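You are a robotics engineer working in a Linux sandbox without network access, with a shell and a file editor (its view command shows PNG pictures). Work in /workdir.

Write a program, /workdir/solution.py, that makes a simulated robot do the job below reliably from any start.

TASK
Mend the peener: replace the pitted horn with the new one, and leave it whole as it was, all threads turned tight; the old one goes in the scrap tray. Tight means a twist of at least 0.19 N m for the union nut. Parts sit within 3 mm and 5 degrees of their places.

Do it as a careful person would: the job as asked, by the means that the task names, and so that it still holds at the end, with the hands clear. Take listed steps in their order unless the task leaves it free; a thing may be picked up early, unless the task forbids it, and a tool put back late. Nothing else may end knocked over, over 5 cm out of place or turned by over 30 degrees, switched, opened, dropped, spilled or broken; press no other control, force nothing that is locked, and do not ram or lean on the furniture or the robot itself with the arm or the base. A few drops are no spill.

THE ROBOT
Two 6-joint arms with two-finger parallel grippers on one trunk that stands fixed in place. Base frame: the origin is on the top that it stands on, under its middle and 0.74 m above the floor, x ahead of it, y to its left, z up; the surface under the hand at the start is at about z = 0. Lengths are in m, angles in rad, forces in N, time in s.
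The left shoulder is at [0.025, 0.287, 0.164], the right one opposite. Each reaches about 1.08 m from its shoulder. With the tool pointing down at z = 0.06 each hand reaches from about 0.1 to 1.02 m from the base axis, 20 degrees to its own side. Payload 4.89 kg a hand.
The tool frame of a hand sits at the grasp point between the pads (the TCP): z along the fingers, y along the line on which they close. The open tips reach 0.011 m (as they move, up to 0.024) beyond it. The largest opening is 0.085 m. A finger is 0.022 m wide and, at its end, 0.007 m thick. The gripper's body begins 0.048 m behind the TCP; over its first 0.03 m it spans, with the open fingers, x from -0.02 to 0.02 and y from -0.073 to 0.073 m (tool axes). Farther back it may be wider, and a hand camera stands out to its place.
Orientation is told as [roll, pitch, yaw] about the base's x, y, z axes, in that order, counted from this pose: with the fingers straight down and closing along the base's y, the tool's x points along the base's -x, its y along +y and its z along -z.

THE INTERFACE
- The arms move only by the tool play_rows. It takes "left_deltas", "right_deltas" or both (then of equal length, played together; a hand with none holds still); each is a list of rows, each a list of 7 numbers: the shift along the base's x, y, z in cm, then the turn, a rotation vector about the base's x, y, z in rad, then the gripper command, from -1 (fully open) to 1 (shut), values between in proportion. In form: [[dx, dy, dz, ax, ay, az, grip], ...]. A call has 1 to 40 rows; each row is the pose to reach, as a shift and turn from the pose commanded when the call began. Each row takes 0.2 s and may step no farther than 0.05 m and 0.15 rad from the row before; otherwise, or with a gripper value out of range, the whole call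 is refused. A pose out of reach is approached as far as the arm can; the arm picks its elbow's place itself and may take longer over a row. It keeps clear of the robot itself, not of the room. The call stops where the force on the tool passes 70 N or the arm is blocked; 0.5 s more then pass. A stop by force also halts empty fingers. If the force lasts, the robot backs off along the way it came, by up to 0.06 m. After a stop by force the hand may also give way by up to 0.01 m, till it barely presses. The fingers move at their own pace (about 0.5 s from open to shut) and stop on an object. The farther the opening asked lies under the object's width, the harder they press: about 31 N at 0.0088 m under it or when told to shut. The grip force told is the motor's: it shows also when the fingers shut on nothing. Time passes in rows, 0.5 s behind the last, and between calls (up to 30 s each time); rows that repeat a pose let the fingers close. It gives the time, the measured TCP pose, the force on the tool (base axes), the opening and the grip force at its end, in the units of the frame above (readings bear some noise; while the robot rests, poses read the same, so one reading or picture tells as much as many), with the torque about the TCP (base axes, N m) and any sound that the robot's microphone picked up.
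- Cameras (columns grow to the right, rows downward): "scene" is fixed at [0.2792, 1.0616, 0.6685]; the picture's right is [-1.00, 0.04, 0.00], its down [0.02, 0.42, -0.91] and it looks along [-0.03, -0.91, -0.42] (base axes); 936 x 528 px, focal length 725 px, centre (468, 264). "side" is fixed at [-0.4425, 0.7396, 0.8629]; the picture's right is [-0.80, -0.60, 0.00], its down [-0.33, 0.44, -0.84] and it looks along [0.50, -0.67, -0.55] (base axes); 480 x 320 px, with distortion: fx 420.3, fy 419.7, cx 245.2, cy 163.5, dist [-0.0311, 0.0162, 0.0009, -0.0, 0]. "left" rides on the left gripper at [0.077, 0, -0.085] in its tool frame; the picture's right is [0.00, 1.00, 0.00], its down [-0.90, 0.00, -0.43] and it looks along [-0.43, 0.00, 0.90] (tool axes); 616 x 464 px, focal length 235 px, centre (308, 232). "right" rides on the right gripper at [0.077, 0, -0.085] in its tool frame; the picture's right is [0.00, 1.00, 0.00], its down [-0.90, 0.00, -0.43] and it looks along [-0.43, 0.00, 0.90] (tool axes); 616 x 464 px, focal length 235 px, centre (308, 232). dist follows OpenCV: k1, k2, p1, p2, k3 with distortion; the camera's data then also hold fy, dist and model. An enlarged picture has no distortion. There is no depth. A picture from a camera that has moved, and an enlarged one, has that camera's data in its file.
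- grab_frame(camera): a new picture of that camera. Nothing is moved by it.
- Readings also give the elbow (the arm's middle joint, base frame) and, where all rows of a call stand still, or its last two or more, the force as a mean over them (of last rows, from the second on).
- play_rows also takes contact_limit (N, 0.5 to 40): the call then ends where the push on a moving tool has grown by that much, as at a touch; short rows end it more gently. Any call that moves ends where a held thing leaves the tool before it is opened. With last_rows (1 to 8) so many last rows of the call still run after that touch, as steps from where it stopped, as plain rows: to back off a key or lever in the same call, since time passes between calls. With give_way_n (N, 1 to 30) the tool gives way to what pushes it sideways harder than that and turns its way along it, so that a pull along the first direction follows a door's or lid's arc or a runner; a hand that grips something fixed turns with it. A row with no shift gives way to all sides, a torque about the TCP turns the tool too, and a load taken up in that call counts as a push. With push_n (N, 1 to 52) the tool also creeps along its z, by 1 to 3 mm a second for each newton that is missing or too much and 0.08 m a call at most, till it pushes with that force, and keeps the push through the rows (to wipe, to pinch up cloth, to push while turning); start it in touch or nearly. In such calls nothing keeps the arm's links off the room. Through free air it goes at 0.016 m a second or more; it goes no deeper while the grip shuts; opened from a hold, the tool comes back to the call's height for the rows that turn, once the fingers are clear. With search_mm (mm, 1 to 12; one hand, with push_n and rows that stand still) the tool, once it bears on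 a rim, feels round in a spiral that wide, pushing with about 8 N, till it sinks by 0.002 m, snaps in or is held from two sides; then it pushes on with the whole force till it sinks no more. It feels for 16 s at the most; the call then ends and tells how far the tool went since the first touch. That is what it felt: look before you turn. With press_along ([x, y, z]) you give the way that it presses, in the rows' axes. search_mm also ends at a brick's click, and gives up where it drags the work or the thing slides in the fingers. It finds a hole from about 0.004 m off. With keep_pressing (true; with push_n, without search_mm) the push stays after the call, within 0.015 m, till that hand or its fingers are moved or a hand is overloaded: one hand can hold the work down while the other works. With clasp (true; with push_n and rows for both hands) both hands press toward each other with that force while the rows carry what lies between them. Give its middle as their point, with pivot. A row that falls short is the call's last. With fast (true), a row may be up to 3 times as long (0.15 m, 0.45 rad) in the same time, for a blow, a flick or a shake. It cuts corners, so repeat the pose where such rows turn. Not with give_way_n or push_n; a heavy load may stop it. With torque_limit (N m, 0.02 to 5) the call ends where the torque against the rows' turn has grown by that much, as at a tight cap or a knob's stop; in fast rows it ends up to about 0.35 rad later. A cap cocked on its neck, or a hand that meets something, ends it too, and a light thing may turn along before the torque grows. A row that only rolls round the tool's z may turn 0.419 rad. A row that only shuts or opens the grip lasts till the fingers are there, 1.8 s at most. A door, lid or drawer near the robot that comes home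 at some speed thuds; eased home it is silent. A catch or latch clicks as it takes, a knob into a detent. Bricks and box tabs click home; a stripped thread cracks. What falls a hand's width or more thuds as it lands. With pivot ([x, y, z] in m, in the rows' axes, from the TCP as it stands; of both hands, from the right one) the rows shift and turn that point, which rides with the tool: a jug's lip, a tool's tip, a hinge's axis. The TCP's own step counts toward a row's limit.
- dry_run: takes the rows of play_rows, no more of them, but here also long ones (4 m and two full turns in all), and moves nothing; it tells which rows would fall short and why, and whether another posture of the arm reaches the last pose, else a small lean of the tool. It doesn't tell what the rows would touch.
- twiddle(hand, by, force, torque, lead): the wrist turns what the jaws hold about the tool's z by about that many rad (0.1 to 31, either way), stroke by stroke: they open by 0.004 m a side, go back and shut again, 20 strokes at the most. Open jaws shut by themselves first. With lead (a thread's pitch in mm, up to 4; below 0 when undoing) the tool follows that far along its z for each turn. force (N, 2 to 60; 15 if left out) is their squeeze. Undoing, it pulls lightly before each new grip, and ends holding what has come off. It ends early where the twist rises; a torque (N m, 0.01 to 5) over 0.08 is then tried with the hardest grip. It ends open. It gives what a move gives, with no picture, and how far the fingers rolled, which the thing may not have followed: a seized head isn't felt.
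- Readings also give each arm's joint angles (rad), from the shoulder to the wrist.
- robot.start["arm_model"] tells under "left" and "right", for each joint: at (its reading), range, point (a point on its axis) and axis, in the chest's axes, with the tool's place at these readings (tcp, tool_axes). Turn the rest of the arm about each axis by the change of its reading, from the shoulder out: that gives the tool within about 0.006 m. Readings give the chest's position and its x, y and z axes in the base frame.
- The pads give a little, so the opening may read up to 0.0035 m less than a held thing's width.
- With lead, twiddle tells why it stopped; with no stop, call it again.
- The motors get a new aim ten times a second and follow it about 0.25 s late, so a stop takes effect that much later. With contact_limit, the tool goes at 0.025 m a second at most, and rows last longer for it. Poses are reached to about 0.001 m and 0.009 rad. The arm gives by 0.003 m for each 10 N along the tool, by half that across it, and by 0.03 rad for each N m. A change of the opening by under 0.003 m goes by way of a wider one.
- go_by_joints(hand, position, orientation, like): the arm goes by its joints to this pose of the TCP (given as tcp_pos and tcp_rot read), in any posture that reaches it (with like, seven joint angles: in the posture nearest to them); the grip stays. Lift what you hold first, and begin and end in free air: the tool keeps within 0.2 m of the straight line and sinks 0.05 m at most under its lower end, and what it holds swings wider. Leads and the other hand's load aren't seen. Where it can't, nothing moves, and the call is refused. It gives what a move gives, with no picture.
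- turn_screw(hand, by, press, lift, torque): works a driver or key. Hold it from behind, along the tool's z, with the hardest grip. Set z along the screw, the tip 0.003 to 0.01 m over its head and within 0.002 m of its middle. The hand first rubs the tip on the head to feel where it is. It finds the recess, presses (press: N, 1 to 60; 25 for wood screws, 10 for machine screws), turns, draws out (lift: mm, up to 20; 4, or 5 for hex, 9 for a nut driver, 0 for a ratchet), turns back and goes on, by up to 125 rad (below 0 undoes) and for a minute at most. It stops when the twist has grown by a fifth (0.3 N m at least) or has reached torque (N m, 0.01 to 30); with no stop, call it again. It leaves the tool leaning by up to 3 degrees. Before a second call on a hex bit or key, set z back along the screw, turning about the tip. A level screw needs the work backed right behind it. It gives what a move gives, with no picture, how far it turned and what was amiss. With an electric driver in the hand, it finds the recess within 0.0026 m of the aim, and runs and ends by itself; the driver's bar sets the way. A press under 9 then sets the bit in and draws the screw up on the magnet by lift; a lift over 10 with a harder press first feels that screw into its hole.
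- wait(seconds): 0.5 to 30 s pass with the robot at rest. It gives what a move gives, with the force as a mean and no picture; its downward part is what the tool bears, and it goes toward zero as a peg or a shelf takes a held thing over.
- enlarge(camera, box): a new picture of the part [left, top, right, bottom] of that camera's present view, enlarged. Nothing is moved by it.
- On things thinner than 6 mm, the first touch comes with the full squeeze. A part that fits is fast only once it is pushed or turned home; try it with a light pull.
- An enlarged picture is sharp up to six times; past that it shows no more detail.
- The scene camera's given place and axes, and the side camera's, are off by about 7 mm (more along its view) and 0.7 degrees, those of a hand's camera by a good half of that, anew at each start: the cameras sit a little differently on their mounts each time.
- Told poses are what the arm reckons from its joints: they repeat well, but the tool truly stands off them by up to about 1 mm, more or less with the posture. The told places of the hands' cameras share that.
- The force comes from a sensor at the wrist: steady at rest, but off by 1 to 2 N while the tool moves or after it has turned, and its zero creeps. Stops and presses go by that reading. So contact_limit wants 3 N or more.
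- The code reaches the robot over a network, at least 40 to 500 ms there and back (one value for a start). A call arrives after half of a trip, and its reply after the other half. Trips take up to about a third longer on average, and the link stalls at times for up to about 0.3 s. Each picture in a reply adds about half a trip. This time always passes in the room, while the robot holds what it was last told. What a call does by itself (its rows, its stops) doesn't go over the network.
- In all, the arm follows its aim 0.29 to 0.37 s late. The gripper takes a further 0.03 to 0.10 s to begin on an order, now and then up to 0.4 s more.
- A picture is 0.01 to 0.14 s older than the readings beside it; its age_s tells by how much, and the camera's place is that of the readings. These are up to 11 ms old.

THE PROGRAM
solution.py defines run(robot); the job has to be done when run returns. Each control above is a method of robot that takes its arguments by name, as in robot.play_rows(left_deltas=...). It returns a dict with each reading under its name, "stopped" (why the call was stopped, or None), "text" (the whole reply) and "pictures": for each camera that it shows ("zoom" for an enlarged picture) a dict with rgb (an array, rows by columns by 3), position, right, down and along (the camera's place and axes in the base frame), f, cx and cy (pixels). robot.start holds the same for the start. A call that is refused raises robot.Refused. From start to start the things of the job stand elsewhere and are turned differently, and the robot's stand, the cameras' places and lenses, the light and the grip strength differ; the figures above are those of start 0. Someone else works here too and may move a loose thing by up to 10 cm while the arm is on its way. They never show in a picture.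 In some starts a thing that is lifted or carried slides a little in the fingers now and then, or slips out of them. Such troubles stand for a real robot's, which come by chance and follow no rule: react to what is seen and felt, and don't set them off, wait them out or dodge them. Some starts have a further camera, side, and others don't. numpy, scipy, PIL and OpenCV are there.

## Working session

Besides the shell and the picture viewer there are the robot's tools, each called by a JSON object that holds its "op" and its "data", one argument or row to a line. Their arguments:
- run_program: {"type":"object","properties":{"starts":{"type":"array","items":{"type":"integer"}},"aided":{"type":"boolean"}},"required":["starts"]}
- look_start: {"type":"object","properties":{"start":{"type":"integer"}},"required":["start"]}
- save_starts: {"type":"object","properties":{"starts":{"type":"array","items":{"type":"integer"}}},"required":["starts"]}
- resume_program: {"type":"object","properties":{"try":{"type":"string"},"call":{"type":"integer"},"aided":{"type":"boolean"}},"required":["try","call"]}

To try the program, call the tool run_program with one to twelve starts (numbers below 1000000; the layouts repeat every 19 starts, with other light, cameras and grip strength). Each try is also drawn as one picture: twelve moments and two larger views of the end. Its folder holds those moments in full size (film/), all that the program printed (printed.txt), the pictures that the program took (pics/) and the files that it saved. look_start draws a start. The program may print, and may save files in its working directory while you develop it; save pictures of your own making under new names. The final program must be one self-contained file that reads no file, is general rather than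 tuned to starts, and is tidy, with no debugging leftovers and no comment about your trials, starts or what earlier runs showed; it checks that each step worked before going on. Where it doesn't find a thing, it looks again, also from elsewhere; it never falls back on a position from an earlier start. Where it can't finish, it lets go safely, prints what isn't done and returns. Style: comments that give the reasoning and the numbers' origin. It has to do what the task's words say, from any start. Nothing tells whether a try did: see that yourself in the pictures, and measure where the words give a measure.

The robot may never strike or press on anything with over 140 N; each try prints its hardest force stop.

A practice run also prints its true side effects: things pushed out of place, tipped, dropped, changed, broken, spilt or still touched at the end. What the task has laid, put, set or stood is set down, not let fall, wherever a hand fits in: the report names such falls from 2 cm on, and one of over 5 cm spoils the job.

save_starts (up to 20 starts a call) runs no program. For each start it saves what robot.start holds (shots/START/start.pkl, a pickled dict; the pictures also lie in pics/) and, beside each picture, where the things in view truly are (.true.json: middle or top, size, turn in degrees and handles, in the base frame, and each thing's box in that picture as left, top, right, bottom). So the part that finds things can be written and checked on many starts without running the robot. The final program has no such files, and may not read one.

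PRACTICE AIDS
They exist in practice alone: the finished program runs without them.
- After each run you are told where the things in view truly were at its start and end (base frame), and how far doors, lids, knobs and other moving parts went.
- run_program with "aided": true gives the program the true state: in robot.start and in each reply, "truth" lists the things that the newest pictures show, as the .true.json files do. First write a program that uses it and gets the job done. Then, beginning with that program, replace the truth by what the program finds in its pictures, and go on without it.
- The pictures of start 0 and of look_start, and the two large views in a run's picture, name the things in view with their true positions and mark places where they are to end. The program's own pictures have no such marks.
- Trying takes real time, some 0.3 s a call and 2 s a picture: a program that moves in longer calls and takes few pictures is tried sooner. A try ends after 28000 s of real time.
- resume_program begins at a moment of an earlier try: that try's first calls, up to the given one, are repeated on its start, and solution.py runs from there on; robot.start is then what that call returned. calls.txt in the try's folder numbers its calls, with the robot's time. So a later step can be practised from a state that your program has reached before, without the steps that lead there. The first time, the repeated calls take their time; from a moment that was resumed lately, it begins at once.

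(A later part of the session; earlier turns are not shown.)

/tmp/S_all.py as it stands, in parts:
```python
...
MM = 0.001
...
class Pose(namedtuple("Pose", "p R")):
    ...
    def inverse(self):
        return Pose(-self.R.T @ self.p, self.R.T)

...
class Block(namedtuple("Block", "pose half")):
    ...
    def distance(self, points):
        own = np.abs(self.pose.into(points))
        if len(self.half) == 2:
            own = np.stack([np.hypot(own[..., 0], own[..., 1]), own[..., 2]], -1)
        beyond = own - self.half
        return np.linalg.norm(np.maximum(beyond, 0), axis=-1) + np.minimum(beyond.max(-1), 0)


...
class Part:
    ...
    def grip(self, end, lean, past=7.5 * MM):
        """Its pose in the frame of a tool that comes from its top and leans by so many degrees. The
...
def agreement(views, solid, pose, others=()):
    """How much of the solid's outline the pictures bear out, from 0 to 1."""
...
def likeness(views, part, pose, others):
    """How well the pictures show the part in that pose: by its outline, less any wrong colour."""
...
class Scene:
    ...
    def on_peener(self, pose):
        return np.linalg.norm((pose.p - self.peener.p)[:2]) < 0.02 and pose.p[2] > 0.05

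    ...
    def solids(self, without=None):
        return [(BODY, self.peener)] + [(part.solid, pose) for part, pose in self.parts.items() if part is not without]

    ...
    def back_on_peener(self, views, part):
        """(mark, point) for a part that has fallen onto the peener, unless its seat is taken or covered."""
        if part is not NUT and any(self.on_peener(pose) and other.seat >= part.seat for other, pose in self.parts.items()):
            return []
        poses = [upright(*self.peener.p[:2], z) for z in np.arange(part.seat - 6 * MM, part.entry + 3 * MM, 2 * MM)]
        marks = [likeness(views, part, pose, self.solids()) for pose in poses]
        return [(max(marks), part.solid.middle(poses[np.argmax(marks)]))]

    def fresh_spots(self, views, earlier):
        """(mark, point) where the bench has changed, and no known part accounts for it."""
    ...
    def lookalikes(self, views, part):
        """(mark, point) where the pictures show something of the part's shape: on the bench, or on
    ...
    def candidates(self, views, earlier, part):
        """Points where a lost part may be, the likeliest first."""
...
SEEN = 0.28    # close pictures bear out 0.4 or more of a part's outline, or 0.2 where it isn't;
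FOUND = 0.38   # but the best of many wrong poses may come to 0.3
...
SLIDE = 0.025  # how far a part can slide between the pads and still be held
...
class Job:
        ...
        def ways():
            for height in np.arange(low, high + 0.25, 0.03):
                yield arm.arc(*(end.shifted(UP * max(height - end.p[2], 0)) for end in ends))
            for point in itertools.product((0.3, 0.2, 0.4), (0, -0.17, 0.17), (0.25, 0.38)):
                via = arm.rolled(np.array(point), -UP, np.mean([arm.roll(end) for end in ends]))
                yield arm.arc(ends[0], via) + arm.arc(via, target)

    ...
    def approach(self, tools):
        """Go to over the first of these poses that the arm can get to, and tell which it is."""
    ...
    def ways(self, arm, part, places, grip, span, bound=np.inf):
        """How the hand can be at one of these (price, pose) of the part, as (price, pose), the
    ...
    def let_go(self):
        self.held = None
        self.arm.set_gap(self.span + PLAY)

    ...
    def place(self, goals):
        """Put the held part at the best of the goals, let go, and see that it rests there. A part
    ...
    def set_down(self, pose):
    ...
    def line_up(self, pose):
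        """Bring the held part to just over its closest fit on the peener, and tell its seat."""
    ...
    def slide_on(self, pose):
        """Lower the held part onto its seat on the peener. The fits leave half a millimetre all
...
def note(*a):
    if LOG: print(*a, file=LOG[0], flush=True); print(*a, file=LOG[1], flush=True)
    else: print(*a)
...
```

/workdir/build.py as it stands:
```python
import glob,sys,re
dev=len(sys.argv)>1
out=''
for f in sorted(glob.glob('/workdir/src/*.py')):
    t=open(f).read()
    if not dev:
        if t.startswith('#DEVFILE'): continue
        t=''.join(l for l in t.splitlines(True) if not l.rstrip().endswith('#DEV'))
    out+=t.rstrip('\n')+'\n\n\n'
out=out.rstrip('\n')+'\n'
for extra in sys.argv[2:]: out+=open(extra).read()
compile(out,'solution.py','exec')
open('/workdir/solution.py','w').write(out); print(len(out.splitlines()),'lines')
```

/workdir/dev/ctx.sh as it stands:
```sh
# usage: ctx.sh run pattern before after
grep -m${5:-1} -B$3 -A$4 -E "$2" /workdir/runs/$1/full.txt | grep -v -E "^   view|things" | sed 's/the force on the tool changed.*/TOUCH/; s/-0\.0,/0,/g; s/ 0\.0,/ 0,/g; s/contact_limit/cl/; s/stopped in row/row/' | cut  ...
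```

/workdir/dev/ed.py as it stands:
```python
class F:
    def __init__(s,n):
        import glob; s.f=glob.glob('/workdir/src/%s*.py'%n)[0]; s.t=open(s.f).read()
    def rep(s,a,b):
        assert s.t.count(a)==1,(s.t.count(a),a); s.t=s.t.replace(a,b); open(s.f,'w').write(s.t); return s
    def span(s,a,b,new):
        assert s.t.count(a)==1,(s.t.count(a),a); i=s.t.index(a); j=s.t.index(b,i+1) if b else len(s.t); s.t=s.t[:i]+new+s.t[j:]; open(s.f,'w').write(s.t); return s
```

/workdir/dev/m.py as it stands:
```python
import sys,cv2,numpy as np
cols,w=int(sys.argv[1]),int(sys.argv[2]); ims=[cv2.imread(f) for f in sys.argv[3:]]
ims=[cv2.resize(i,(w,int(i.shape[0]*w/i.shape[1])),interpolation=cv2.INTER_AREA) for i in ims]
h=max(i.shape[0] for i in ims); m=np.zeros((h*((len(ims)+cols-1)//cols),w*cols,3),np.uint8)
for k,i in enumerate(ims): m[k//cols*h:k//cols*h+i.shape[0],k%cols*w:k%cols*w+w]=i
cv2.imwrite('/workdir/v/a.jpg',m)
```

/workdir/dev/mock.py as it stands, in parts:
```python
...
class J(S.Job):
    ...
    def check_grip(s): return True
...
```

```bash
cd /workdir/dev; cat > e34.py <<'EOF'
from ed import F
s=F('30')
s.span('    def candidates(','    def free_spots','''    def candidates(self, views, earlier, part, visited):
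        """Points where a lost part may be, the likeliest first. Those far from the work, and
        those that have had a close look before, count for less."""
        def chance(mark, point):
            looks = sum(np.linalg.norm(point - other) < 0.02 for other in visited)
            return mark - 0.1 * looks - max(np.linalg.norm(point - self.peener.p) - 0.3, 0)

        found = self.back_on_peener(views, part) + self.fresh_spots(views, earlier) + self.lookalikes(views, part)
        points = []
        for mark, point in sorted(found, key=lambda pair: -chance(*pair)):
            if mark > 0.1 and all(np.linalg.norm((point - other) * (1, 1, 0.5)) > 0.012 for other in points):
                points.append(point)
                if len(points) < 5: note("  candidate", part.name, round(mark, 2), round(chance(mark, point), 2), point)  #DEV
        return points

''')
j=F('50')
j.rep('''        self.first_overview = self.overview = []   # pictures of the whole bench
''','''        self.offered = False           # whether it has been tried on the peener with this grip
        self.first_overview = self.overview = []   # pictures of the whole bench
        self.visited = defaultdict(list)           # for each part, the points where it has been looked for
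''')
F('00').rep('from collections import namedtuple','from collections import defaultdict, namedtuple')
j.rep('''            for point in scene.candidates(self.overview, self.first_overview, part)[:4]:
''','''            for point in scene.candidates(self.overview, self.first_overview, part, self.visited[part])[:4]:
                self.visited[part].append(point)
''')
j.rep('''                if likeness(views, part, pose, scene.solids()) > FOUND:
''','''                witnesses = sum(agreement([view], part.solid, pose, scene.solids()) > 0.8 * SEEN for view in views)
                if witnesses > 1 and likeness(views, part, pose, scene.solids()) > FOUND:
''')
j.rep('''                hidden = min(block.distance(sight).min() for block in screens) < 5 * MM
''','''                passing = min(block.distance(sight).min() for block in screens)
                hidden = np.inf if passing < -0.02 else passing < 5 * MM
''')
j.rep('''        if chosen is None:
''','''        if chosen is None:
            self.handled = part   # it may have been mistaken, or have moved on: look for it anew
''')
j.rep('''        self.held, self.taken = part, self.grip
''','''        self.held, self.taken, self.offered = part, self.grip, False
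''')
j.span('    def place(','        self.let_go()\n        self.handled, self.scene','''    def place(self, goals):
        """Put the held part at the best of the goals, let go, and see that it rests there. A part that
        has slid far in the fingers, or has not gone on at its last try, is set down to be gripped anew."""
        part, arm, firm = self.held, self.arm, self.check_grip() and not self.offered
        goals = [(price, pose) for price, pose in goals if firm or not self.scene.on_peener(pose)]
        poses = [pose for _, pose in self.ways(arm, part, goals, self.grip, self.span)]
        pose = poses[self.approach([pose @ self.grip.inverse() for pose in poses])]
        pose = self.slide_on(pose) if self.scene.on_peener(pose) else self.set_down(pose)
''')
j.rep('''        part, arm, seat = self.held, self.arm, self.line_up(pose)
''','''        self.offered = True
        part, arm, seat = self.held, self.arm, self.line_up(pose)
''')
j.rep('''        doubt = 4 * MM if self.check_grip() else 1.5 * SLIDE
''','''        """Lower the held part till it rests. Anything that it could land on is over 12 mm high."""
        doubt = 8 * MM if self.check_grip() else 1.5 * SLIDE
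''')
j.rep('TRIES = 8','TRIES = 10')
EOF
python3 e34.py; sed -i 's/    def recover(s).*/    def recover(s): s.handled=None; s.survey(S.STATIONS[0])\n    def survey_afresh(s): s.survey(S.STATIONS[0])/' mock.py; python3 -W error::RuntimeWarning mock.py 0 1 2>&1 | grep -E "END|FAIL|Error|TROUBLE"; cd ..; python3 build.py dev dev/x_odd.py; grep -l "plan new horn right" runs/01[246]*/log.txt
```

```text
END 431.80000000000047
END 460.40000000000043
1751 lines
runs/012_start27/log.txt
```

{"op": "run_program", "data": {
  "starts": [120,125,134,135,137,147],
  "aided": true
}}

```text
start 120: the program ran to its end; ended at 1118 s after 635 calls; force stops 0; side effects: none; picture: runs/018_start120/film.png
truly, at the start (base frame, m): horn middle [0.353, 0.129, 0.028], turned 45.0 degrees; shot chamber middle [0.225, 0.05, 0.121], turned -90.0 degrees; union nut middle [0.225, 0.05, 0.092], turned -90.0 degrees; scrap tray top [0.295, -0.17, 0.004], turned -90.0 degrees; leaflet middle [0.51, 0.112, 0.133], turned -82.0 degrees; horn stand middle [0.285, 0.25, 0.015], turned -90.0 degrees; scrap tray middle [0.295, -0.17, 0.014], turned -90.0 degrees
truly, at the end (base frame, m): horn middle [0.225, 0.05, 0.093], turned 45.0 degrees; guide sleeve middle [0.225, 0.05, 0.089], turned -171.0 degrees; shot chamber middle [0.225, 0.05, 0.121], turned -23.0 degrees; union nut middle [0.225, 0.05, 0.092], turned 4.0 degrees; pitted horn middle [0.287, -0.159, 0.016], turned -176.0 degrees; scrap tray top [0.295, -0.17, 0.004], turned -90.0 degrees; scrap tray middle [0.295, -0.17, 0.014], turned -90.0 degrees; leaflet middle [0.51, 0.112, 0.133], turned -82.0 degrees
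While taking off the union nut: no hand can get at it.
While putting on the guide sleeve: the place where it was to go has changed.
While putting on the guide sleeve: it isn't where it was.
While putting on the guide sleeve: it isn't where it was.
The union nut is down, and has taken a twist of 0.30 N m.
The peener is mended, and the pitted horn is in the scrap tray.

start 125: the program ran to its end; ended at 815 s after 458 calls; force stops 0; side effects: none; picture: runs/018_start125/film.png
truly, at the start (base frame, m): horn middle [0.179, 0.066, 0.04], turned 170.0 degrees; shot chamber middle [0.125, 0.05, 0.121], turned -90.0 degrees; union nut middle [0.125, 0.05, 0.092], turned -90.0 degrees; scrap tray top [0.195, -0.17, 0.004], turned -90.0 degrees; leaflet middle [0.405, -0.078, 0.133], turned -99.0 degrees
truly, at the end (base frame, m): horn middle [0.125, 0.05, 0.093], turned 170.0 degrees; shot chamber middle [0.125, 0.05, 0.121], turned -66.0 degrees; union nut middle [0.125, 0.05, 0.092], turned 47.0 degrees; pitted horn middle [0.181, -0.176, 0.016], turned 129.0 degrees; scrap tray top [0.195, -0.17, 0.004], turned -90.0 degrees; scrap tray middle [0.195, -0.17, 0.014], turned -90.0 degrees; leaflet middle [0.405, -0.078, 0.133], turned -99.0 degrees
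While taking off the union nut: no hand can get at it.
While taking off the union nut: no hand can get at it.
The union nut is down, and has taken a twist of 0.34 N m.
The peener is mended, and the pitted horn is in the scrap tray.

start 134: the program ran to its end; ended at 1045 s after 487 calls; force stops 0; side effects: none; picture: runs/018_start134/film.png
truly, at the start (base frame, m): horn middle [0.096, -0.204, 0.011], turned 177.0 degrees; shot chamber middle [0.125, -0.05, 0.121], turned -90.0 degrees; union nut middle [0.125, -0.05, 0.092], turned -90.0 degrees; scrap tray top [0.195, -0.27, 0.004], turned -90.0 degrees; leaflet middle [0.429, -0.06, 0.133], turned -83.0 degrees; grease tub middle [0.495, -0.66, 0.045], turned -105.0 degrees; horn stand middle [0.185, 0.15, 0.015], turned -90.0 degrees
truly, at the end (base frame, m): horn middle [0.125, -0.05, 0.093], turned 175.0 degrees; shot chamber middle [0.125, -0.05, 0.121], turned -140.0 degrees; union nut middle [0.125, -0.05, 0.092], turned 17.0 degrees; pitted horn middle [0.19, -0.255, 0.016], turned 34.0 degrees; scrap tray top [0.195, -0.27, 0.004], turned -90.0 degrees; scrap tray middle [0.195, -0.27, 0.014], turned -90.0 degrees; leaflet middle [0.429, -0.06, 0.133], turned -83.0 degrees; horn stand middle [0.185, 0.15, 0.015], turned -90.0 degrees
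While taking off the union nut: no hand can get at it.
While taking off the union nut: no hand can get at it.
The union nut is down, and has taken a twist of 0.34 N m.
The peener is mended, and the pitted horn is in the scrap tray.

start 135: the program ran to its end; ended at 1782 s after 1017 calls; force stops 1, the hardest at 70 N; side effects: none; picture: runs/018_start135/film.png
truly, at the start (base frame, m): horn middle [0.264, 0.176, 0.011], turned 61.0 degrees; shot chamber middle [0.225, 0.05, 0.121], turned -90.0 degrees; union nut middle [0.225, 0.05, 0.092], turned -90.0 degrees; scrap tray top [0.295, -0.17, 0.004], turned -90.0 degrees; leaflet middle [0.505, -0.043, 0.133], turned -87.0 degrees; sleeve carton middle [0.59, 0.63, 0.03], turned -83.0 degrees; scrap tray middle [0.295, -0.17, 0.014], turned -90.0 degrees
truly, at the end (base frame, m): horn middle [0.225, 0.05, 0.093], turned -86.0 degrees; guide sleeve middle [0.257, 0.187, 0.017], turned 180.0 degrees; shot chamber middle [0.346, 0.225, 0.016], turned -64.0 degrees; union nut middle [0.15, -0.076, 0.02], turned -12.0 degrees; pitted horn middle [0.295, -0.158, 0.015], turned 179.0 degrees; scrap tray top [0.295, -0.17, 0.004], turned -90.0 degrees; scrap tray middle [0.295, -0.17, 0.014], turned -90.0 degrees; leaflet middle [0.516, 0.011, 0.133], turned -92.0 degrees
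While putting on the guide sleeve: the new horn is no longer on its seat.
While putting on the guide sleeve: it is nowhere to be seen.
While putting on the guide sleeve: it is nowhere to be seen.
While putting on the guide sleeve: it is nowhere to be seen.
While putting on the guide sleeve: it is nowhere to be seen.
While putting on the guide sleeve: it is nowhere to be seen.
While putting on the guide sleeve: it is nowhere to be seen.
While putting on the guide sleeve: it is nowhere to be seen.
While putting on the guide sleeve: it is nowhere to be seen.
While putting on the guide sleeve: it is nowhere to be seen.
Giving up: putting on the guide sleeve has failed 10 times. Not done: putting on the guide sleeve; putting on the shot chamber; putting on the union nut; tightening the union nut; checking on the pitted horn.

start 137: the program ran to its end; ended at 1751 s after 860 calls; force stops 0; side effects: none; picture: runs/018_start137/film.png
truly, at the start (base frame, m): horn middle [0.293, 0.273, 0.028], turned 102.0 degrees; shot chamber middle [0.175, 0.15, 0.121], turned -90.0 degrees; union nut middle [0.175, 0.15, 0.092], turned -90.0 degrees; scrap tray top [0.245, -0.07, 0.004], turned -90.0 degrees; leaflet middle [0.442, 0.117, 0.133], turned -86.0 degrees; scrap tray middle [0.245, -0.07, 0.014], turned -90.0 degrees; sleeve carton middle [0.54, 0.73, 0.03], turned -83.0 degrees; horn stand middle [0.235, 0.35, 0.015], turned -90.0 degrees
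truly, at the end (base frame, m): horn middle [0.175, 0.15, 0.093], turned 103.0 degrees; guide sleeve middle [0.175, 0.149, 0.089], turned -76.0 degrees; shot chamber middle [0.175, 0.15, 0.121], turned -105.0 degrees; union nut middle [0.067, -0.037, 0.023], turned -143.0 degrees; pitted horn middle [0.247, -0.075, 0.016], turned 14.0 degrees; scrap tray top [0.241, -0.095, 0.004], turned -93.0 degrees; horn stand middle [0.235, 0.35, 0.015], turned -90.0 degrees; leaflet middle [0.445, 0.119, 0.133], turned -85.0 degrees; scrap tray middle [0.241, -0.095, 0.014], turned -93.0 degrees
While taking off the union nut: the part has slipped out of the fingers.
While taking off the union nut: no hand can get at it.
While putting on the union nut: no hand can get at it.
While putting on the union nut: no hand can get at it.
While putting on the union nut: the part has slipped out of the fingers.
While putting on the union nut: the part has slipped out of the fingers.
While putting on the union nut: no hand can get at it.
While putting on the union nut: no hand can get at it.
While putting on the union nut: no hand can get at it.
While putting on the union nut: it is nowhere to be seen.
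While putting on the union nut: it is nowhere to be seen.
While putting on the union nut: no hand can get at it.
Giving up: putting on the union nut has failed 10 times. Not done: putting on the union nut; tightening the union nut; checking on the pitted horn.

start 147: the program ran to its end; ended at 971 s after 491 calls; force stops 0; side effects: none; picture: runs/018_start147/film.png
truly, at the start (base frame, m): horn middle [0.323, 0.269, 0.042], turned -137.0 degrees; shot chamber middle [0.325, 0.05, 0.121], turned -90.0 degrees; union nut middle [0.325, 0.05, 0.092], turned -90.0 degrees; pitted horn middle [0.325, 0.05, 0.093], turned -90.0 degrees; scrap tray top [0.395, -0.17, 0.004], turned -90.0 degrees; leaflet middle [0.604, -0.009, 0.133], turned -86.0 degrees; scrap tray middle [0.395, -0.17, 0.014], turned -90.0 degrees; horn stand middle [0.306, 0.231, 0.015], turned -74.0 degrees
truly, at the end (base frame, m): horn middle [0.325, 0.05, 0.093], turned -163.0 degrees; shot chamber middle [0.325, 0.05, 0.121], turned -132.0 degrees; union nut middle [0.325, 0.05, 0.092], turned 10.0 degrees; pitted horn middle [0.391, -0.159, 0.016], turned 14.0 degrees; scrap tray top [0.395, -0.17, 0.004], turned -90.0 degrees; scrap tray middle [0.395, -0.17, 0.014], turned -90.0 degrees; leaflet middle [0.604, -0.009, 0.133], turned -86.0 degrees; horn stand middle [0.306, 0.231, 0.015], turned -74.0 degrees
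While putting on the shot chamber: the guide sleeve is no longer on its seat.
While putting on the union nut: it isn't where it was.
The union nut is down, and has taken a twist of 0.35 N m.
The peener is mended, and the pitted horn is in the scrap tray.
```

```bash
cd /workdir/dev; r=../runs/018_start135; grep -B6 -m1 "TROUBLE" $r/log.txt | cut -c1-170; grep -A42 -m1 "TROUBLE" $r/log.txt | grep -v -E "dry|no way|things|in hand" | cut -c1-130; grep -n -E "TRUTH leaflet|passed its|SOUND" $r/full.txt | cut -c1-260; python3 m.py 3 560 $(ls $r/d*stack* | tail -1) $(ls $r/d*measure* | sed -n 5,9p)
```

```text
     likeness guide sleeve 0.54 warmth 0.44
     in hand 2 0.62 [ 0.7 -1.3  0. ] 0.0 deg | 0.58 [ 1.9 -1.4 -0.8] 0.8 deg | 0.62 [ 0.7 -1.3  0. ] 0.0 deg |
     peener shift [-0.5709  0.6104  0.1264] [0.226  0.0518 0.    ]
     in hand 2 0.75 [ 1.9 -2.1  0.1] 0.0 deg | 0.74 [ 2.6 -2.1 -0. ] 1.0 deg | 0.75 [ 1.9 -2.1  0.1] 0.0 deg |
     likeness new horn 0.10 warmth 0.35
     points 90
TROUBLE putting on the guide sleeve the new horn is no longer on its seat
TROUBLE putting on the guide sleeve the new horn is no longer on its seat
== putting on the guide sleeve 376.3 cpu 58
     ground shown 1.00 wrong 0.000
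     rests at -0.8
     moved [-0.0304  2.1571  0.    ]
     likeness guide sleeve 0.65 warmth 0.41
  candidate new horn 0.46 0.46 [ 0.0465 -0.03    0.024 ]
  candidate new horn 0.48 0.42 [0.0315 0.3585 0.024 ]
  candidate new horn 0.41 0.41 [ 0.2445 -0.207   0.024 ]
  candidate new horn 0.41 0.41 [ 0.3525 -0.2025  0.024 ]
  measured new horn mid [ 0.0321 -0.0183  0.0368] foot 0.0474 tilt 112.8 bearing -87
  measured new horn mid [0.0248 0.3674 0.021 ] foot -0.0057 tilt 13.6 bearing -39
  measured new horn mid [ 0.2505 -0.2051  0.0412] foot 0.0393 tilt 86.0 bearing 96
  measured new horn mid [ 0.3508 -0.2005  0.0138] foot 0.0115 tilt 85.1 bearing -93
  candidate new horn 0.39 0.39 [ 0.243 -0.123  0.024]
  candidate new horn 0.59 0.37 [0.0195 0.5295 0.024 ]
  candidate new horn 0.59 0.36 [0.0585 0.552  0.024 ]
  candidate new horn 0.46 0.36 [ 0.0465 -0.03    0.024 ]
  measured new horn mid [ 0.2559 -0.1311  0.0241] foot 0.0345 tilt 112.1 bearing -83
6:   TRUTH leaflet [0.505, -0.043, 0.133] z[0.0, 0.265] y-87.0 t0
498:   TRUTH leaflet [0.507, -0.043, 0.133] z[0.0, 0.265] y-86.0 t0
587:   TRUTH leaflet [0.508, -0.043, 0.133] z[0.0, 0.265] y-86.0 t0
626:   TRUTH leaflet [0.509, -0.043, 0.133] z[0.0, 0.265] y-86.0 t0
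667:   TRUTH leaflet [0.511, -0.042, 0.133] z[0.0, 0.265] y-86.0 t0
672:   TRUTH leaflet [0.512, -0.043, 0.133] z[0.0, 0.265] y-87.0 t0
675:   TRUTH leaflet [0.513, -0.043, 0.133] z[0.0, 0.265] y-86.0 t0
680:   TRUTH leaflet [0.491, 0.022, 0.133] z[0.0, 0.265] y-87.0 t0
683:   TRUTH leaflet [0.504, 0.02, 0.133] z[0.0, 0.265] y-90.0 t0
690:   TRUTH leaflet [0.508, 0.019, 0.133] z[0.0, 0.265] y-90.0 t0
775:   TRUTH leaflet [0.51, 0.02, 0.133] z[0.0, 0.265] y-89.0 t0
821:   #678 r 10 [-4.29, -6.23, -11.99, -0.0, 0.0, -1.18, -1.0]  t 1152.3 [0.5099, -0.0263, 0.2446] [-0.021, -0.028, 0.274] [-0.7, 2.6, -2.2] [-0.26, -0.05, -0.07] 0.0805 0.1 stopped in row 10 (right hand): the force on the tool passed its limit at 70 N (the r
822:   TRUTH leaflet [0.505, 0.011, 0.133] z[0.0, 0.265] y-93.0 t0
880:   TRUTH leaflet [0.508, 0.011, 0.133] z[0.0, 0.265] y-92.0 t0
957:   TRUTH leaflet [0.51, 0.011, 0.133] z[0.0, 0.265] y-93.0 t0
967:   TRUTH leaflet [0.511, 0.011, 0.133] z[0.0, 0.265] y-93.0 t0
972:   TRUTH leaflet [0.515, 0.011, 0.133] z[0.0, 0.265] y-92.0 t0
1047:   TRUTH leaflet [0.516, 0.011, 0.133] z[0.0, 0.265] y-92.0 t0
```

View /workdir/v/a.jpg

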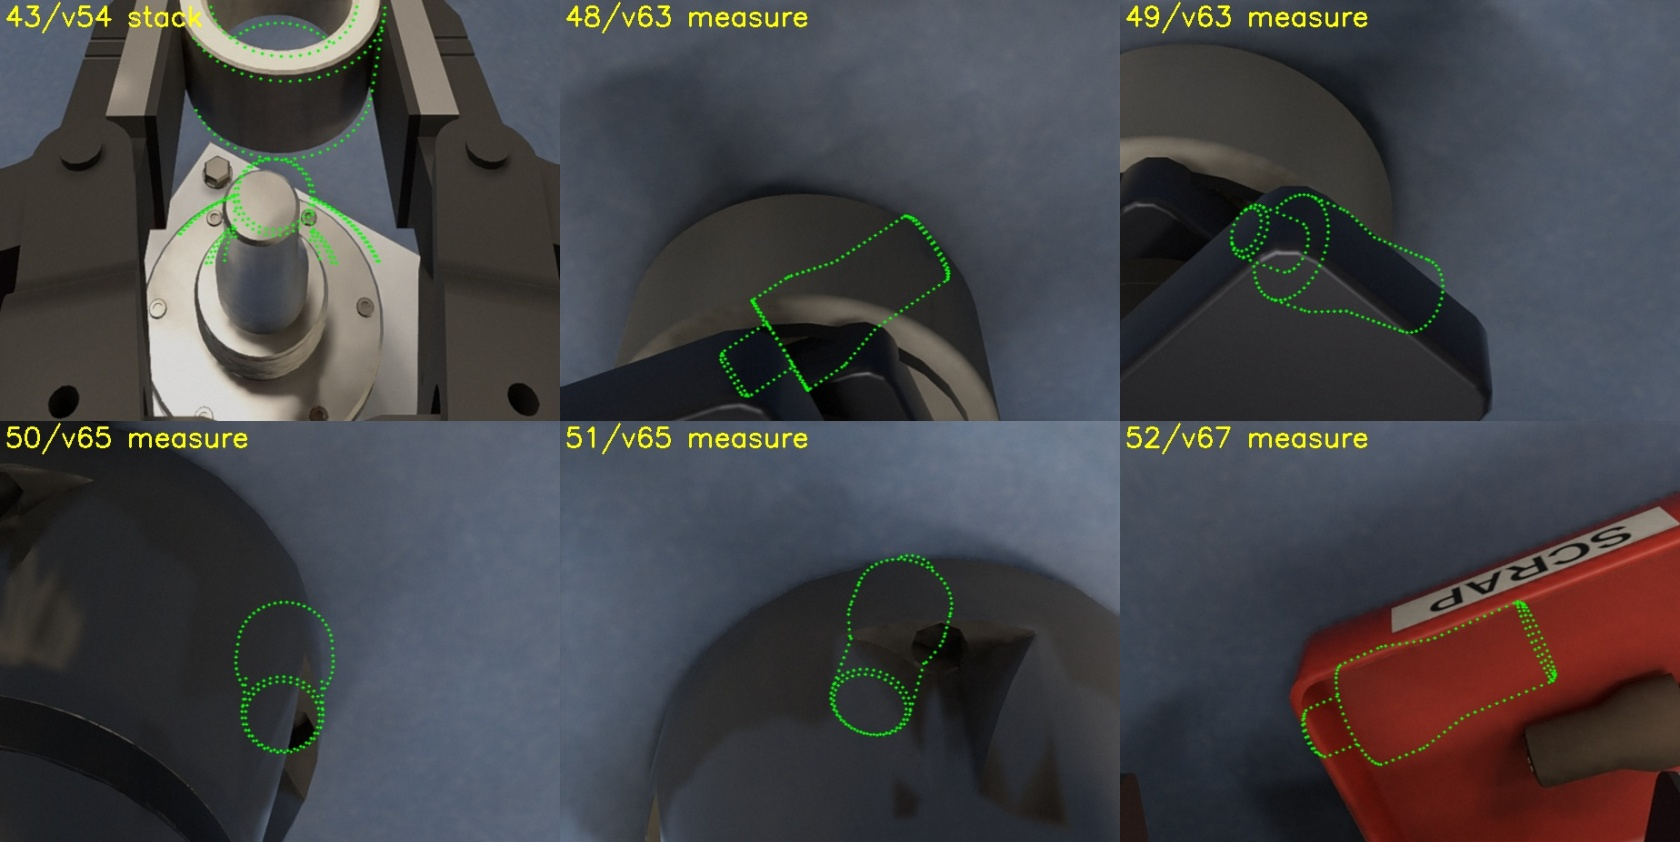

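```bash
cd /workdir/dev; for s in 120 135 137 147; do r=../runs/018_start$s; grep -A1 "^calib" $r/log.txt | grep -v "^--"| cut -c1-200; done; r=../runs/018_start135; grep things $r/log.txt | sed 's/array//g; s/[(),\x27]//g' | uniq | head -14; grep -B1 "TRUTH leaflet" <(grep -E "TRUTH leaflet|^   #" $r/full.txt) | grep -v "^--" | cut -c1-150 | sed -n 3,18p; echo;  r=../runs/018_start137; grep -B1 -E "TRUTH (leaflet|scrap)" <(grep -E "TRUTH (leaflet|scrap)|^   #" $r/full.txt) | grep -v "^--" | cut -c1-170 | head -24
```

```text
calibration [ 8.7201  0.5278  1.6342  0.1997  0.8381  7.3693  2.5706 -0.8714] [ 7.9716  0.0197  2.8377 -0.256  11.4568 -0.9934 -1.4846  1.3248]
  marks [[0.63, 0.58, 0.6, 0.59], [0.09, 0.22, 0.14, 0.25], [0.0, 0.0, 0.0, 0.0], [0.82, 0.79, 0.77, 0.75], [0.68, 0.55, 0.57, 0.57]]
calibration [-0.4049 -0.7381  0.1688  0.9357 -0.2648 -2.2492  0.8197 -0.3421] [-0.5444 -0.2284 -6.061   4.7217 -1.4663  7.2013 12.2484 -8.9381]
  marks [[0.63, 0.64, 0.6, 0.56], [0.7, 0.69, 0.65, 0.65]]
calibration [-0.1024 -0.3873 -0.8224 -0.4825 -0.2696 -1.9156 -0.4352 -0.0248] [-0.1807 -0.5035 -1.8431 -0.0918 -5.2961 -0.2518  4.7897  7.069 ]
  marks [[0.47, 0.45, 0.49, 0.51], [0.2, 0.36, 0.36, 0.33], [0.65, 0.53, 0.56, 0.53], [0.85, 0.79, 0.67, 0.7]]
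calibration [-0.0651  1.2565  0.6642 -0.3502  0.1615  1.4096  1.769  -0.463 ] [-0.2409  1.4162  0.6204 -0.4722  0.0181  1.3666  2.9028  0.0073]
  marks [[0.61, 0.59, 0.59, 0.61], [0.14, 0.2, 0.23, 0.24], [0.0, 0.0, 0.0, 0.0], [0.82, 0.81, 0.73, 0.73], [0.67, 0.57, 0.56, 0.56]]
calibration [ 1.5301 -0.0677 -0.9983 -2.2632  0.5446  8.0075 -0.985   0.2074] [ 1.4007 -0.1728 -6.0403  2.6153  2.0195 18.4594  8.4635 -7.5311]
  marks [[0.63, 0.66, 0.63, 0.62], [0.75, 0.71, 0.68, 0.69]]
calibration [ 2.1967  4.0207  2.7582  1.0411  0.0896 -0.0154  1.2208 -0.028 ] [ 2.2848  3.8568  2.9117  1.2322 -0.4044  1.1161  1.5393  2.1217]
  marks [[0.65, 0.6, 0.64, 0.6], [0.16, 0.17, 0.23, 0.26], [0.0, 0.0, 0.0, 0.0], [0.83, 0.79, 0.77, 0.76], [0.69, 0.57, 0.58, 0.58]]
calibration [-1.2348 -0.4547 -6.5965  0.2035  0.1537 -0.1594 -2.4609  0.0689] [-1.174  -0.53   -5.9417  0.3215  2.6384 -0.2857 -5.3758 -2.0487]
  marks [[0.57, 0.59, 0.51, 0.51], [0.19, 0.33, 0.35, 0.33], [0.55, 0.47, 0.55, 0.58], [0.84, 0.71, 0.83, 0.8]]
calibration [ 4.9315 -2.81   -3.0741  2.9342 -0.1222 -3.0866 -2.8602  0.5542] [ 5.9399 -3.1813 -2.7169  0.953  -8.79   -9.2457 -3.5539  5.2524]
  marks [[0.56, 0.54, 0.59, 0.58], [0.08, 0.25, 0.14, 0.21], [0.0, 0.0, 0.0, 0.0], [0.79, 0.77, 0.66, 0.72], [0.62, 0.61, 0.57, 0.59]]
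calibration [-0.2858 -0.283   1.0272 -0.1557  0.0336  0.7602  1.972  -0.4175] [-0.372   0.0904  2.1769  3.7343  5.4411  6.0799  1.2765  9.1279]
  marks [[0.56, 0.64, 0.62, 0.65], [0.76, 0.7, 0.74, 0.67]]
things tray [ 0.294  -0.1695] 0 leaflet [ 0.411 -0.051] 4 stand [0.1815 0.267 ] -36 plate [0.2205 0.048 ] 0
things tray [ 0.294  -0.1695] 0 leaflet [ 0.411  -0.0555] 4 stand [0.1815 0.267 ] -36 plate [0.2205 0.048 ] 0
things tray [ 0.3   -0.168] 0 leaflet [ 0.414 -0.054] 4 stand [0.183  0.2625] -33 plate [0.225  0.0465] 0
things tray [ 0.3    -0.1695] 0 leaflet [ 0.414 -0.054] 4 stand [0.183  0.2625] -33 plate [0.225  0.0465] 0
things tray [ 0.3    -0.1695] 0 leaflet [ 0.4155 -0.048 ] 4 stand [0.183  0.2625] -33 plate [0.225  0.0465] 0
things tray [ 0.3    -0.1695] 0 leaflet [ 0.4185 -0.0495] 4 stand [0.183  0.2625] -33 plate [0.225 0.045] 0
things tray [ 0.3    -0.1695] 0 leaflet [0.4155 0.0135] 2 stand [0.183  0.2625] -33 plate [0.225  0.0465] 0
things tray [ 0.3   -0.168] 0 leaflet [0.4125 0.0165] -2 stand [0.183  0.2625] -33 plate [0.225  0.0465] 0
things tray [ 0.3    -0.1695] 0 leaflet [0.4155 0.0135] -2 stand [0.183  0.2625] -36 plate [0.225  0.0465] 0
things tray [ 0.3    -0.1695] 0 leaflet [0.4215 0.0165] -2 stand [0.183  0.2625] -36 plate [0.2235 0.0495] 0
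things tray [ 0.3    -0.1695] 0 leaflet [0.423  0.0165] -2 stand [0.183  0.2625] -33 plate [0.225 0.045] 0
   #360 r 19 [5.66, -20.67, 7.0, -0.0, 0.0, 2.36, -1.0]  t 649.6 [0.4952, -0.1694, 0.244] [0.004, -0.002, 1.576] [-0.6, 4.9, -3.1] [-0.5, -0.02, -0.09
   TRUTH leaflet [0.507, -0.043, 0.133] z[0.0, 0.265] y-86.0 t0
   #441 r 1 [0.0, 0.0, 0.0, 0.0, 0.0, 0.0, -1.0]  t 751.1 [0.4375, -0.0577, 0.1439] [-0.002, -0.004, 1.18] [-1.0, 4.4, -1.1] [-0.43, 0.0, -0.08] 0.085
   TRUTH leaflet [0.508, -0.043, 0.133] z[0.0, 0.265] y-86.0 t0
   #483 r 14 [5.81, -12.08, -0.01, -0.0, 0.0, -1.57, -1.0]  t 829.1 [0.4821, -0.1827, 0.1444] [0.002, -0.001, 0.0] [-0.2, 2.5, -0.2] [-0.19, 0.1, -0.0
   TRUTH leaflet [0.509, -0.043, 0.133] z[0.0, 0.265] y-86.0 t0
   #524 r 10 [1.19, 9.25, 4.99, -0.0, -0.0, -1.18, -1.0]  t 899.5 [0.4602, 0.0684, 0.1938] [0.0, -0.003, -1.18] [0.7, 0.2, 0.2] [0.0, 0.1, -0.02] 0.08
   TRUTH leaflet [0.511, -0.042, 0.133] z[0.0, 0.265] y-86.0 t0
   #528 r 11 [2.11, -22.59, -4.99, 0.0, 0.0, 1.18, -1.0]  t 907.0 [0.4812, -0.158, 0.1443] [-0.002, 0.0, 0.003] [-0.5, 2.5, -1.0] [-0.25, -0.02, -0.02
   TRUTH leaflet [0.512, -0.043, 0.133] z[0.0, 0.265] y-87.0 t0
   #531 r 14 [4.99, -14.98, 9.99, 0.0, 0.0, 1.57, -1.0]  t 911.1 [0.5313, -0.3076, 0.2443] [-0.004, -0.002, 1.576] [-0.6, 3.9, -3.8] [-0.34, 0.01, -0.
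   TRUTH leaflet [0.513, -0.043, 0.133] z[0.0, 0.265] y-86.0 t0
   #535 r 19 [-3.16, 58.05, -0.01, 0.0, 0.0, -1.57, -1.0]  t 920.0 [0.499, 0.2731, 0.2444] [-0.002, 0.0, -0.002] [-0.3, 2.3, -1.7] [-0.23, 0.0, -0.02]
   TRUTH leaflet [0.491, 0.022, 0.133] z[0.0, 0.265] y-87.0 t0
   #538 r 4 [1.16, -5.74, -0.01, 0.0, 0.0, 0.39, -1.0]  t 922.1 [0.5109, 0.2158, 0.2439] [0.002, 0.0, 0.389] [-1.1, 3.5, -0.3] [-0.37, -0.02, -0.06] 0
   TRUTH leaflet [0.504, 0.02, 0.133] z[0.0, 0.265] y-90.0 t0

   #1 l 3 [-7.9, -1.27, 8.0, 0.0, 0.0, 0.0, -1.0]  t 1.6 [0.3562, 0.4679, 0.4696] [0.002, -0.004, 0.0] [0.3, 0.0, -0.7] [0.01, 0.06, 0.04] 0.0853 0.0  
   TRUTH leaflet [0.442, 0.117, 0.133] z[0.0, 0.265] y-86.0 t0
   TRUTH scrap tray [0.245, -0.07, 0.014] z[0.0, 0.028] y-90.0 t0
   #426 r 22 [0.0, 0.0, 10.5, 0.0, 0.0, 0.0, 0.19] {'contact_limit': 20} t 857.3 [0.2851, 0.0596, 0.132] [0.0, 0.0, -0.002] [0.0, 0.6, -0.5] [-0.09, 0.0, 0.0] 0.0351 0.1 
   TRUTH scrap tray [0.241, -0.095, 0.014] z[0.0, 0.028] y-93.0 t0
   #818 r 10 [1.14, 18.47, 3.0, 0.0, -0.0, -1.18, -1.0]  t 1643.1 [0.4577, 0.0741, 0.2744] [-0.002, -0.004, -0.784] [-0.1, 0.6, 1.1] [-0.09, 0.03, 0.04] 0.0848 0.0  
   TRUTH leaflet [0.445, 0.119, 0.133] z[0.0, 0.265] y-85.0 t0
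```

```bash
cd /workdir/dev; sh ctx.sh 018_start135 "TEST other" 0 48 | grep -v -E "dry|no way|TRUTH|candidate" | cut -c1-150;  r=../runs/018_start135; python3 m.py 3 560 $(ls $r/d*cal* | tail -4) $r/d04[02]*
```

```text
(no output)
```

View /workdir/v/a.jpg

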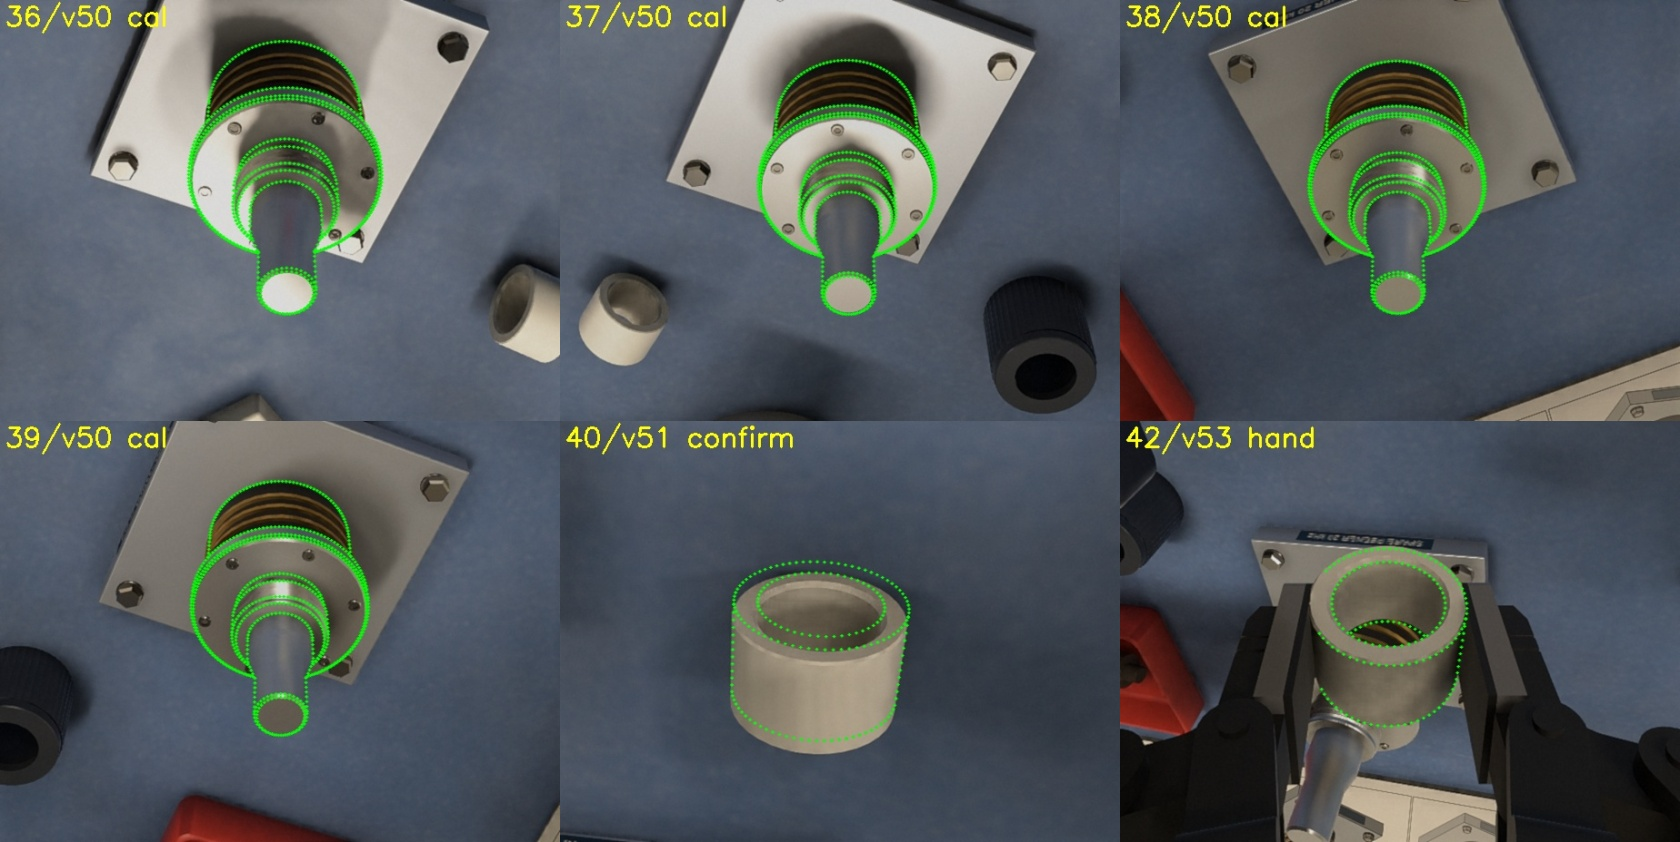

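```bash
cd /workdir/dev; r=../runs/018_start137; grep -E "measured union|TROUBLE|plan union|TEST" $r/log.txt | cut -c1-130 | head -34;  sh ctx.sh 018_start137 "#426 " 14 4 | grep -v -E "dry|no way|candidate" | cut -c1-150
```

```text
  plan union nut left 8.29 lean 0
TROUBLE taking off the union nut the part has slipped out of the fingers
  measured union nut mid [0.2861 0.0597 0.0201] foot 0.0006 tilt 0.3 bearing 122
  TEST turn over union nut
TROUBLE taking off the union nut no hand can get at it
  measured union nut mid [0.286  0.0598 0.02  ] foot 0.0005 tilt 0.1 bearing 75
  TEST forget guide sleeve mid [ 0.1212 -0.1058  0.0172] foot 0.0172 tilt 90.0 bearing 48
  TEST forget shot chamber mid [0.2854 0.1488 0.0155] foot 0.0176 tilt 96.0 bearing -99
  TEST forget union nut mid [0.286  0.0598 0.0196] foot 0.0001 tilt 0.0 bearing 0
  TEST other arm
  measured union nut mid [0.0364 0.3277 0.0407] foot 0.0407 tilt 90.1 bearing -120
  measured union nut mid [0.1464 0.1895 0.0232] foot 0.0201 tilt 80.7 bearing 87
  measured union nut mid [0.1448 0.1088 0.0187] foot 0.0221 tilt 100.0 bearing 93
  measured union nut mid [0.0289 0.5065 0.0425] foot 0.0471 tilt 103.8 bearing 170
TROUBLE putting on the union nut no hand can get at it
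  measured union nut mid [0.0373 0.3272 0.0395] foot 0.0389 tilt 88.2 bearing -120
  measured union nut mid [0.0013 0.4508 0.0458] foot 0.0407 tilt 74.8 bearing 85
  measured union nut mid [0.1343 0.1796 0.0221] foot 0.0199 tilt 83.5 bearing 0
TROUBLE putting on the union nut no hand can get at it
  measured union nut mid [0.1348 0.1117 0.0236] foot 0.0246 tilt 92.7 bearing -180
  measured union nut mid [0.285  0.0597 0.0201] foot 0.0006 tilt 0.0 bearing -178
  plan union nut right 0.01 lean 0
TROUBLE putting on the union nut the part has slipped out of the fingers
  measured union nut mid [ 0.2699 -0.0329  0.046 ] foot 0.0460 tilt 90.0 bearing 96
  measured union nut mid [ 0.2704 -0.1453  0.0083] foot 0.0131 tilt 104.2 bearing 85
  measured union nut mid [0.182  0.0211 0.024 ] foot 0.0238 tilt 89.3 bearing -88
  plan union nut right 1.71 lean 55
TROUBLE putting on the union nut the part has slipped out of the fingers
  measured union nut mid [ 0.0741 -0.0286  0.0096] foot 0.0044 tilt 74.6 bearing -144
  measured union nut mid [ 0.236  -0.0263  0.0384] foot 0.0333 tilt 75.0 bearing 87
  measured union nut mid [ 0.2693 -0.0187  0.0021] foot -0.0028 tilt 75.3 bearing 87
  measured union nut mid [ 0.279  -0.144   0.0062] foot 0.0060 tilt 89.3 bearing 87
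  measured union nut mid [ 0.0677 -0.0381  0.0231] foot 0.0231 tilt 89.9 bearing -53
TROUBLE putting on the union nut no hand can get at it
     likeness union nut 0.62 warmth 0.24
  plan union nut right 0.01 lean 0
   #418 r 1 [0.0, 0, 0, 0, 0, 0, -0.43]  t 841.8 [0.2854, 0.0598, 0.0895] [0.0, 0, -0.002] [-0.4, -0.2, -0.5] [0.01, -0.07, -0.02] 0.0613 0.0  
   #419 r 1 [0.0, 0, 1.0, 0, 0, 0, -0.43]  t 843.1 [0.285, 0.0597, 0.0996] [0.002, -0.002, -0.002] [-0.2, -0.2, -1.0] [0.01, -0.03, -0.02] 0.0613 0.1 
   #421 r 1 [0.02, -0.01, 0.09, 0, 0, 0, -0.43]  t 844.8 [0.2851, 0.0596, 0.1006] [0.0, 0, -0.002] [-0.4, -0.1, -0.8] [-0.01, -0.06, -0.02] 0.0613 0.0
     moved [ 0.3163 -0.0517  0.    ]
     likeness union nut 0.65 warmth 0.26
   #423 r 15 [0.03, -0.01, -7.0, 0, 0, 0, -0.43] {'cl': 5} t 849.6 [0.2855, 0.0598, 0.0309] [0.002, 0, -0.002] [0.1, 0, 0.9] [0.01, 0.01, 0.02] 0.0613
     moved [0.3165 0.0459 0.    ]
     likeness union nut 0.48 warmth 0.25
   #425 r 1 [0.0, 0, 0, 0, 0, 0, 0.19]  t 851.8 [0.2854, 0.0597, 0.0309] [0.0, 0, -0.002] [0.1, -0.3, 1.0] [0.0, 0, 0.0] 0.0467 43.9  
   TRUTH union nut [0.285, 0.06, 0.02] z[0.0, 0.039] y4.0 t0
   #426 r 22 [0.0, 0, 10.5, 0, 0, 0, 0.19] {'cl': 20} t 857.3 [0.2851, 0.0596, 0.132] [0.0, 0, -0.002] [0.0, 0.6, -0.5] [-0.09, 0, 0.0] 0.0351 0.1 row
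   TRUTH union nut [0.202, 0.023, 0.024] z[-0.003, 0.05] y-179.0 t90
   TRUTH pitted horn [0.247, -0.075, 0.016] z[-0.002, 0.033] y14.0 t96
   TRUTH scrap tray [0.241, -0.095, 0.014] z[0.0, 0.028] y-93.0 t0
TROUBLE putting on the union nut the part has slipped out of the fingers
```

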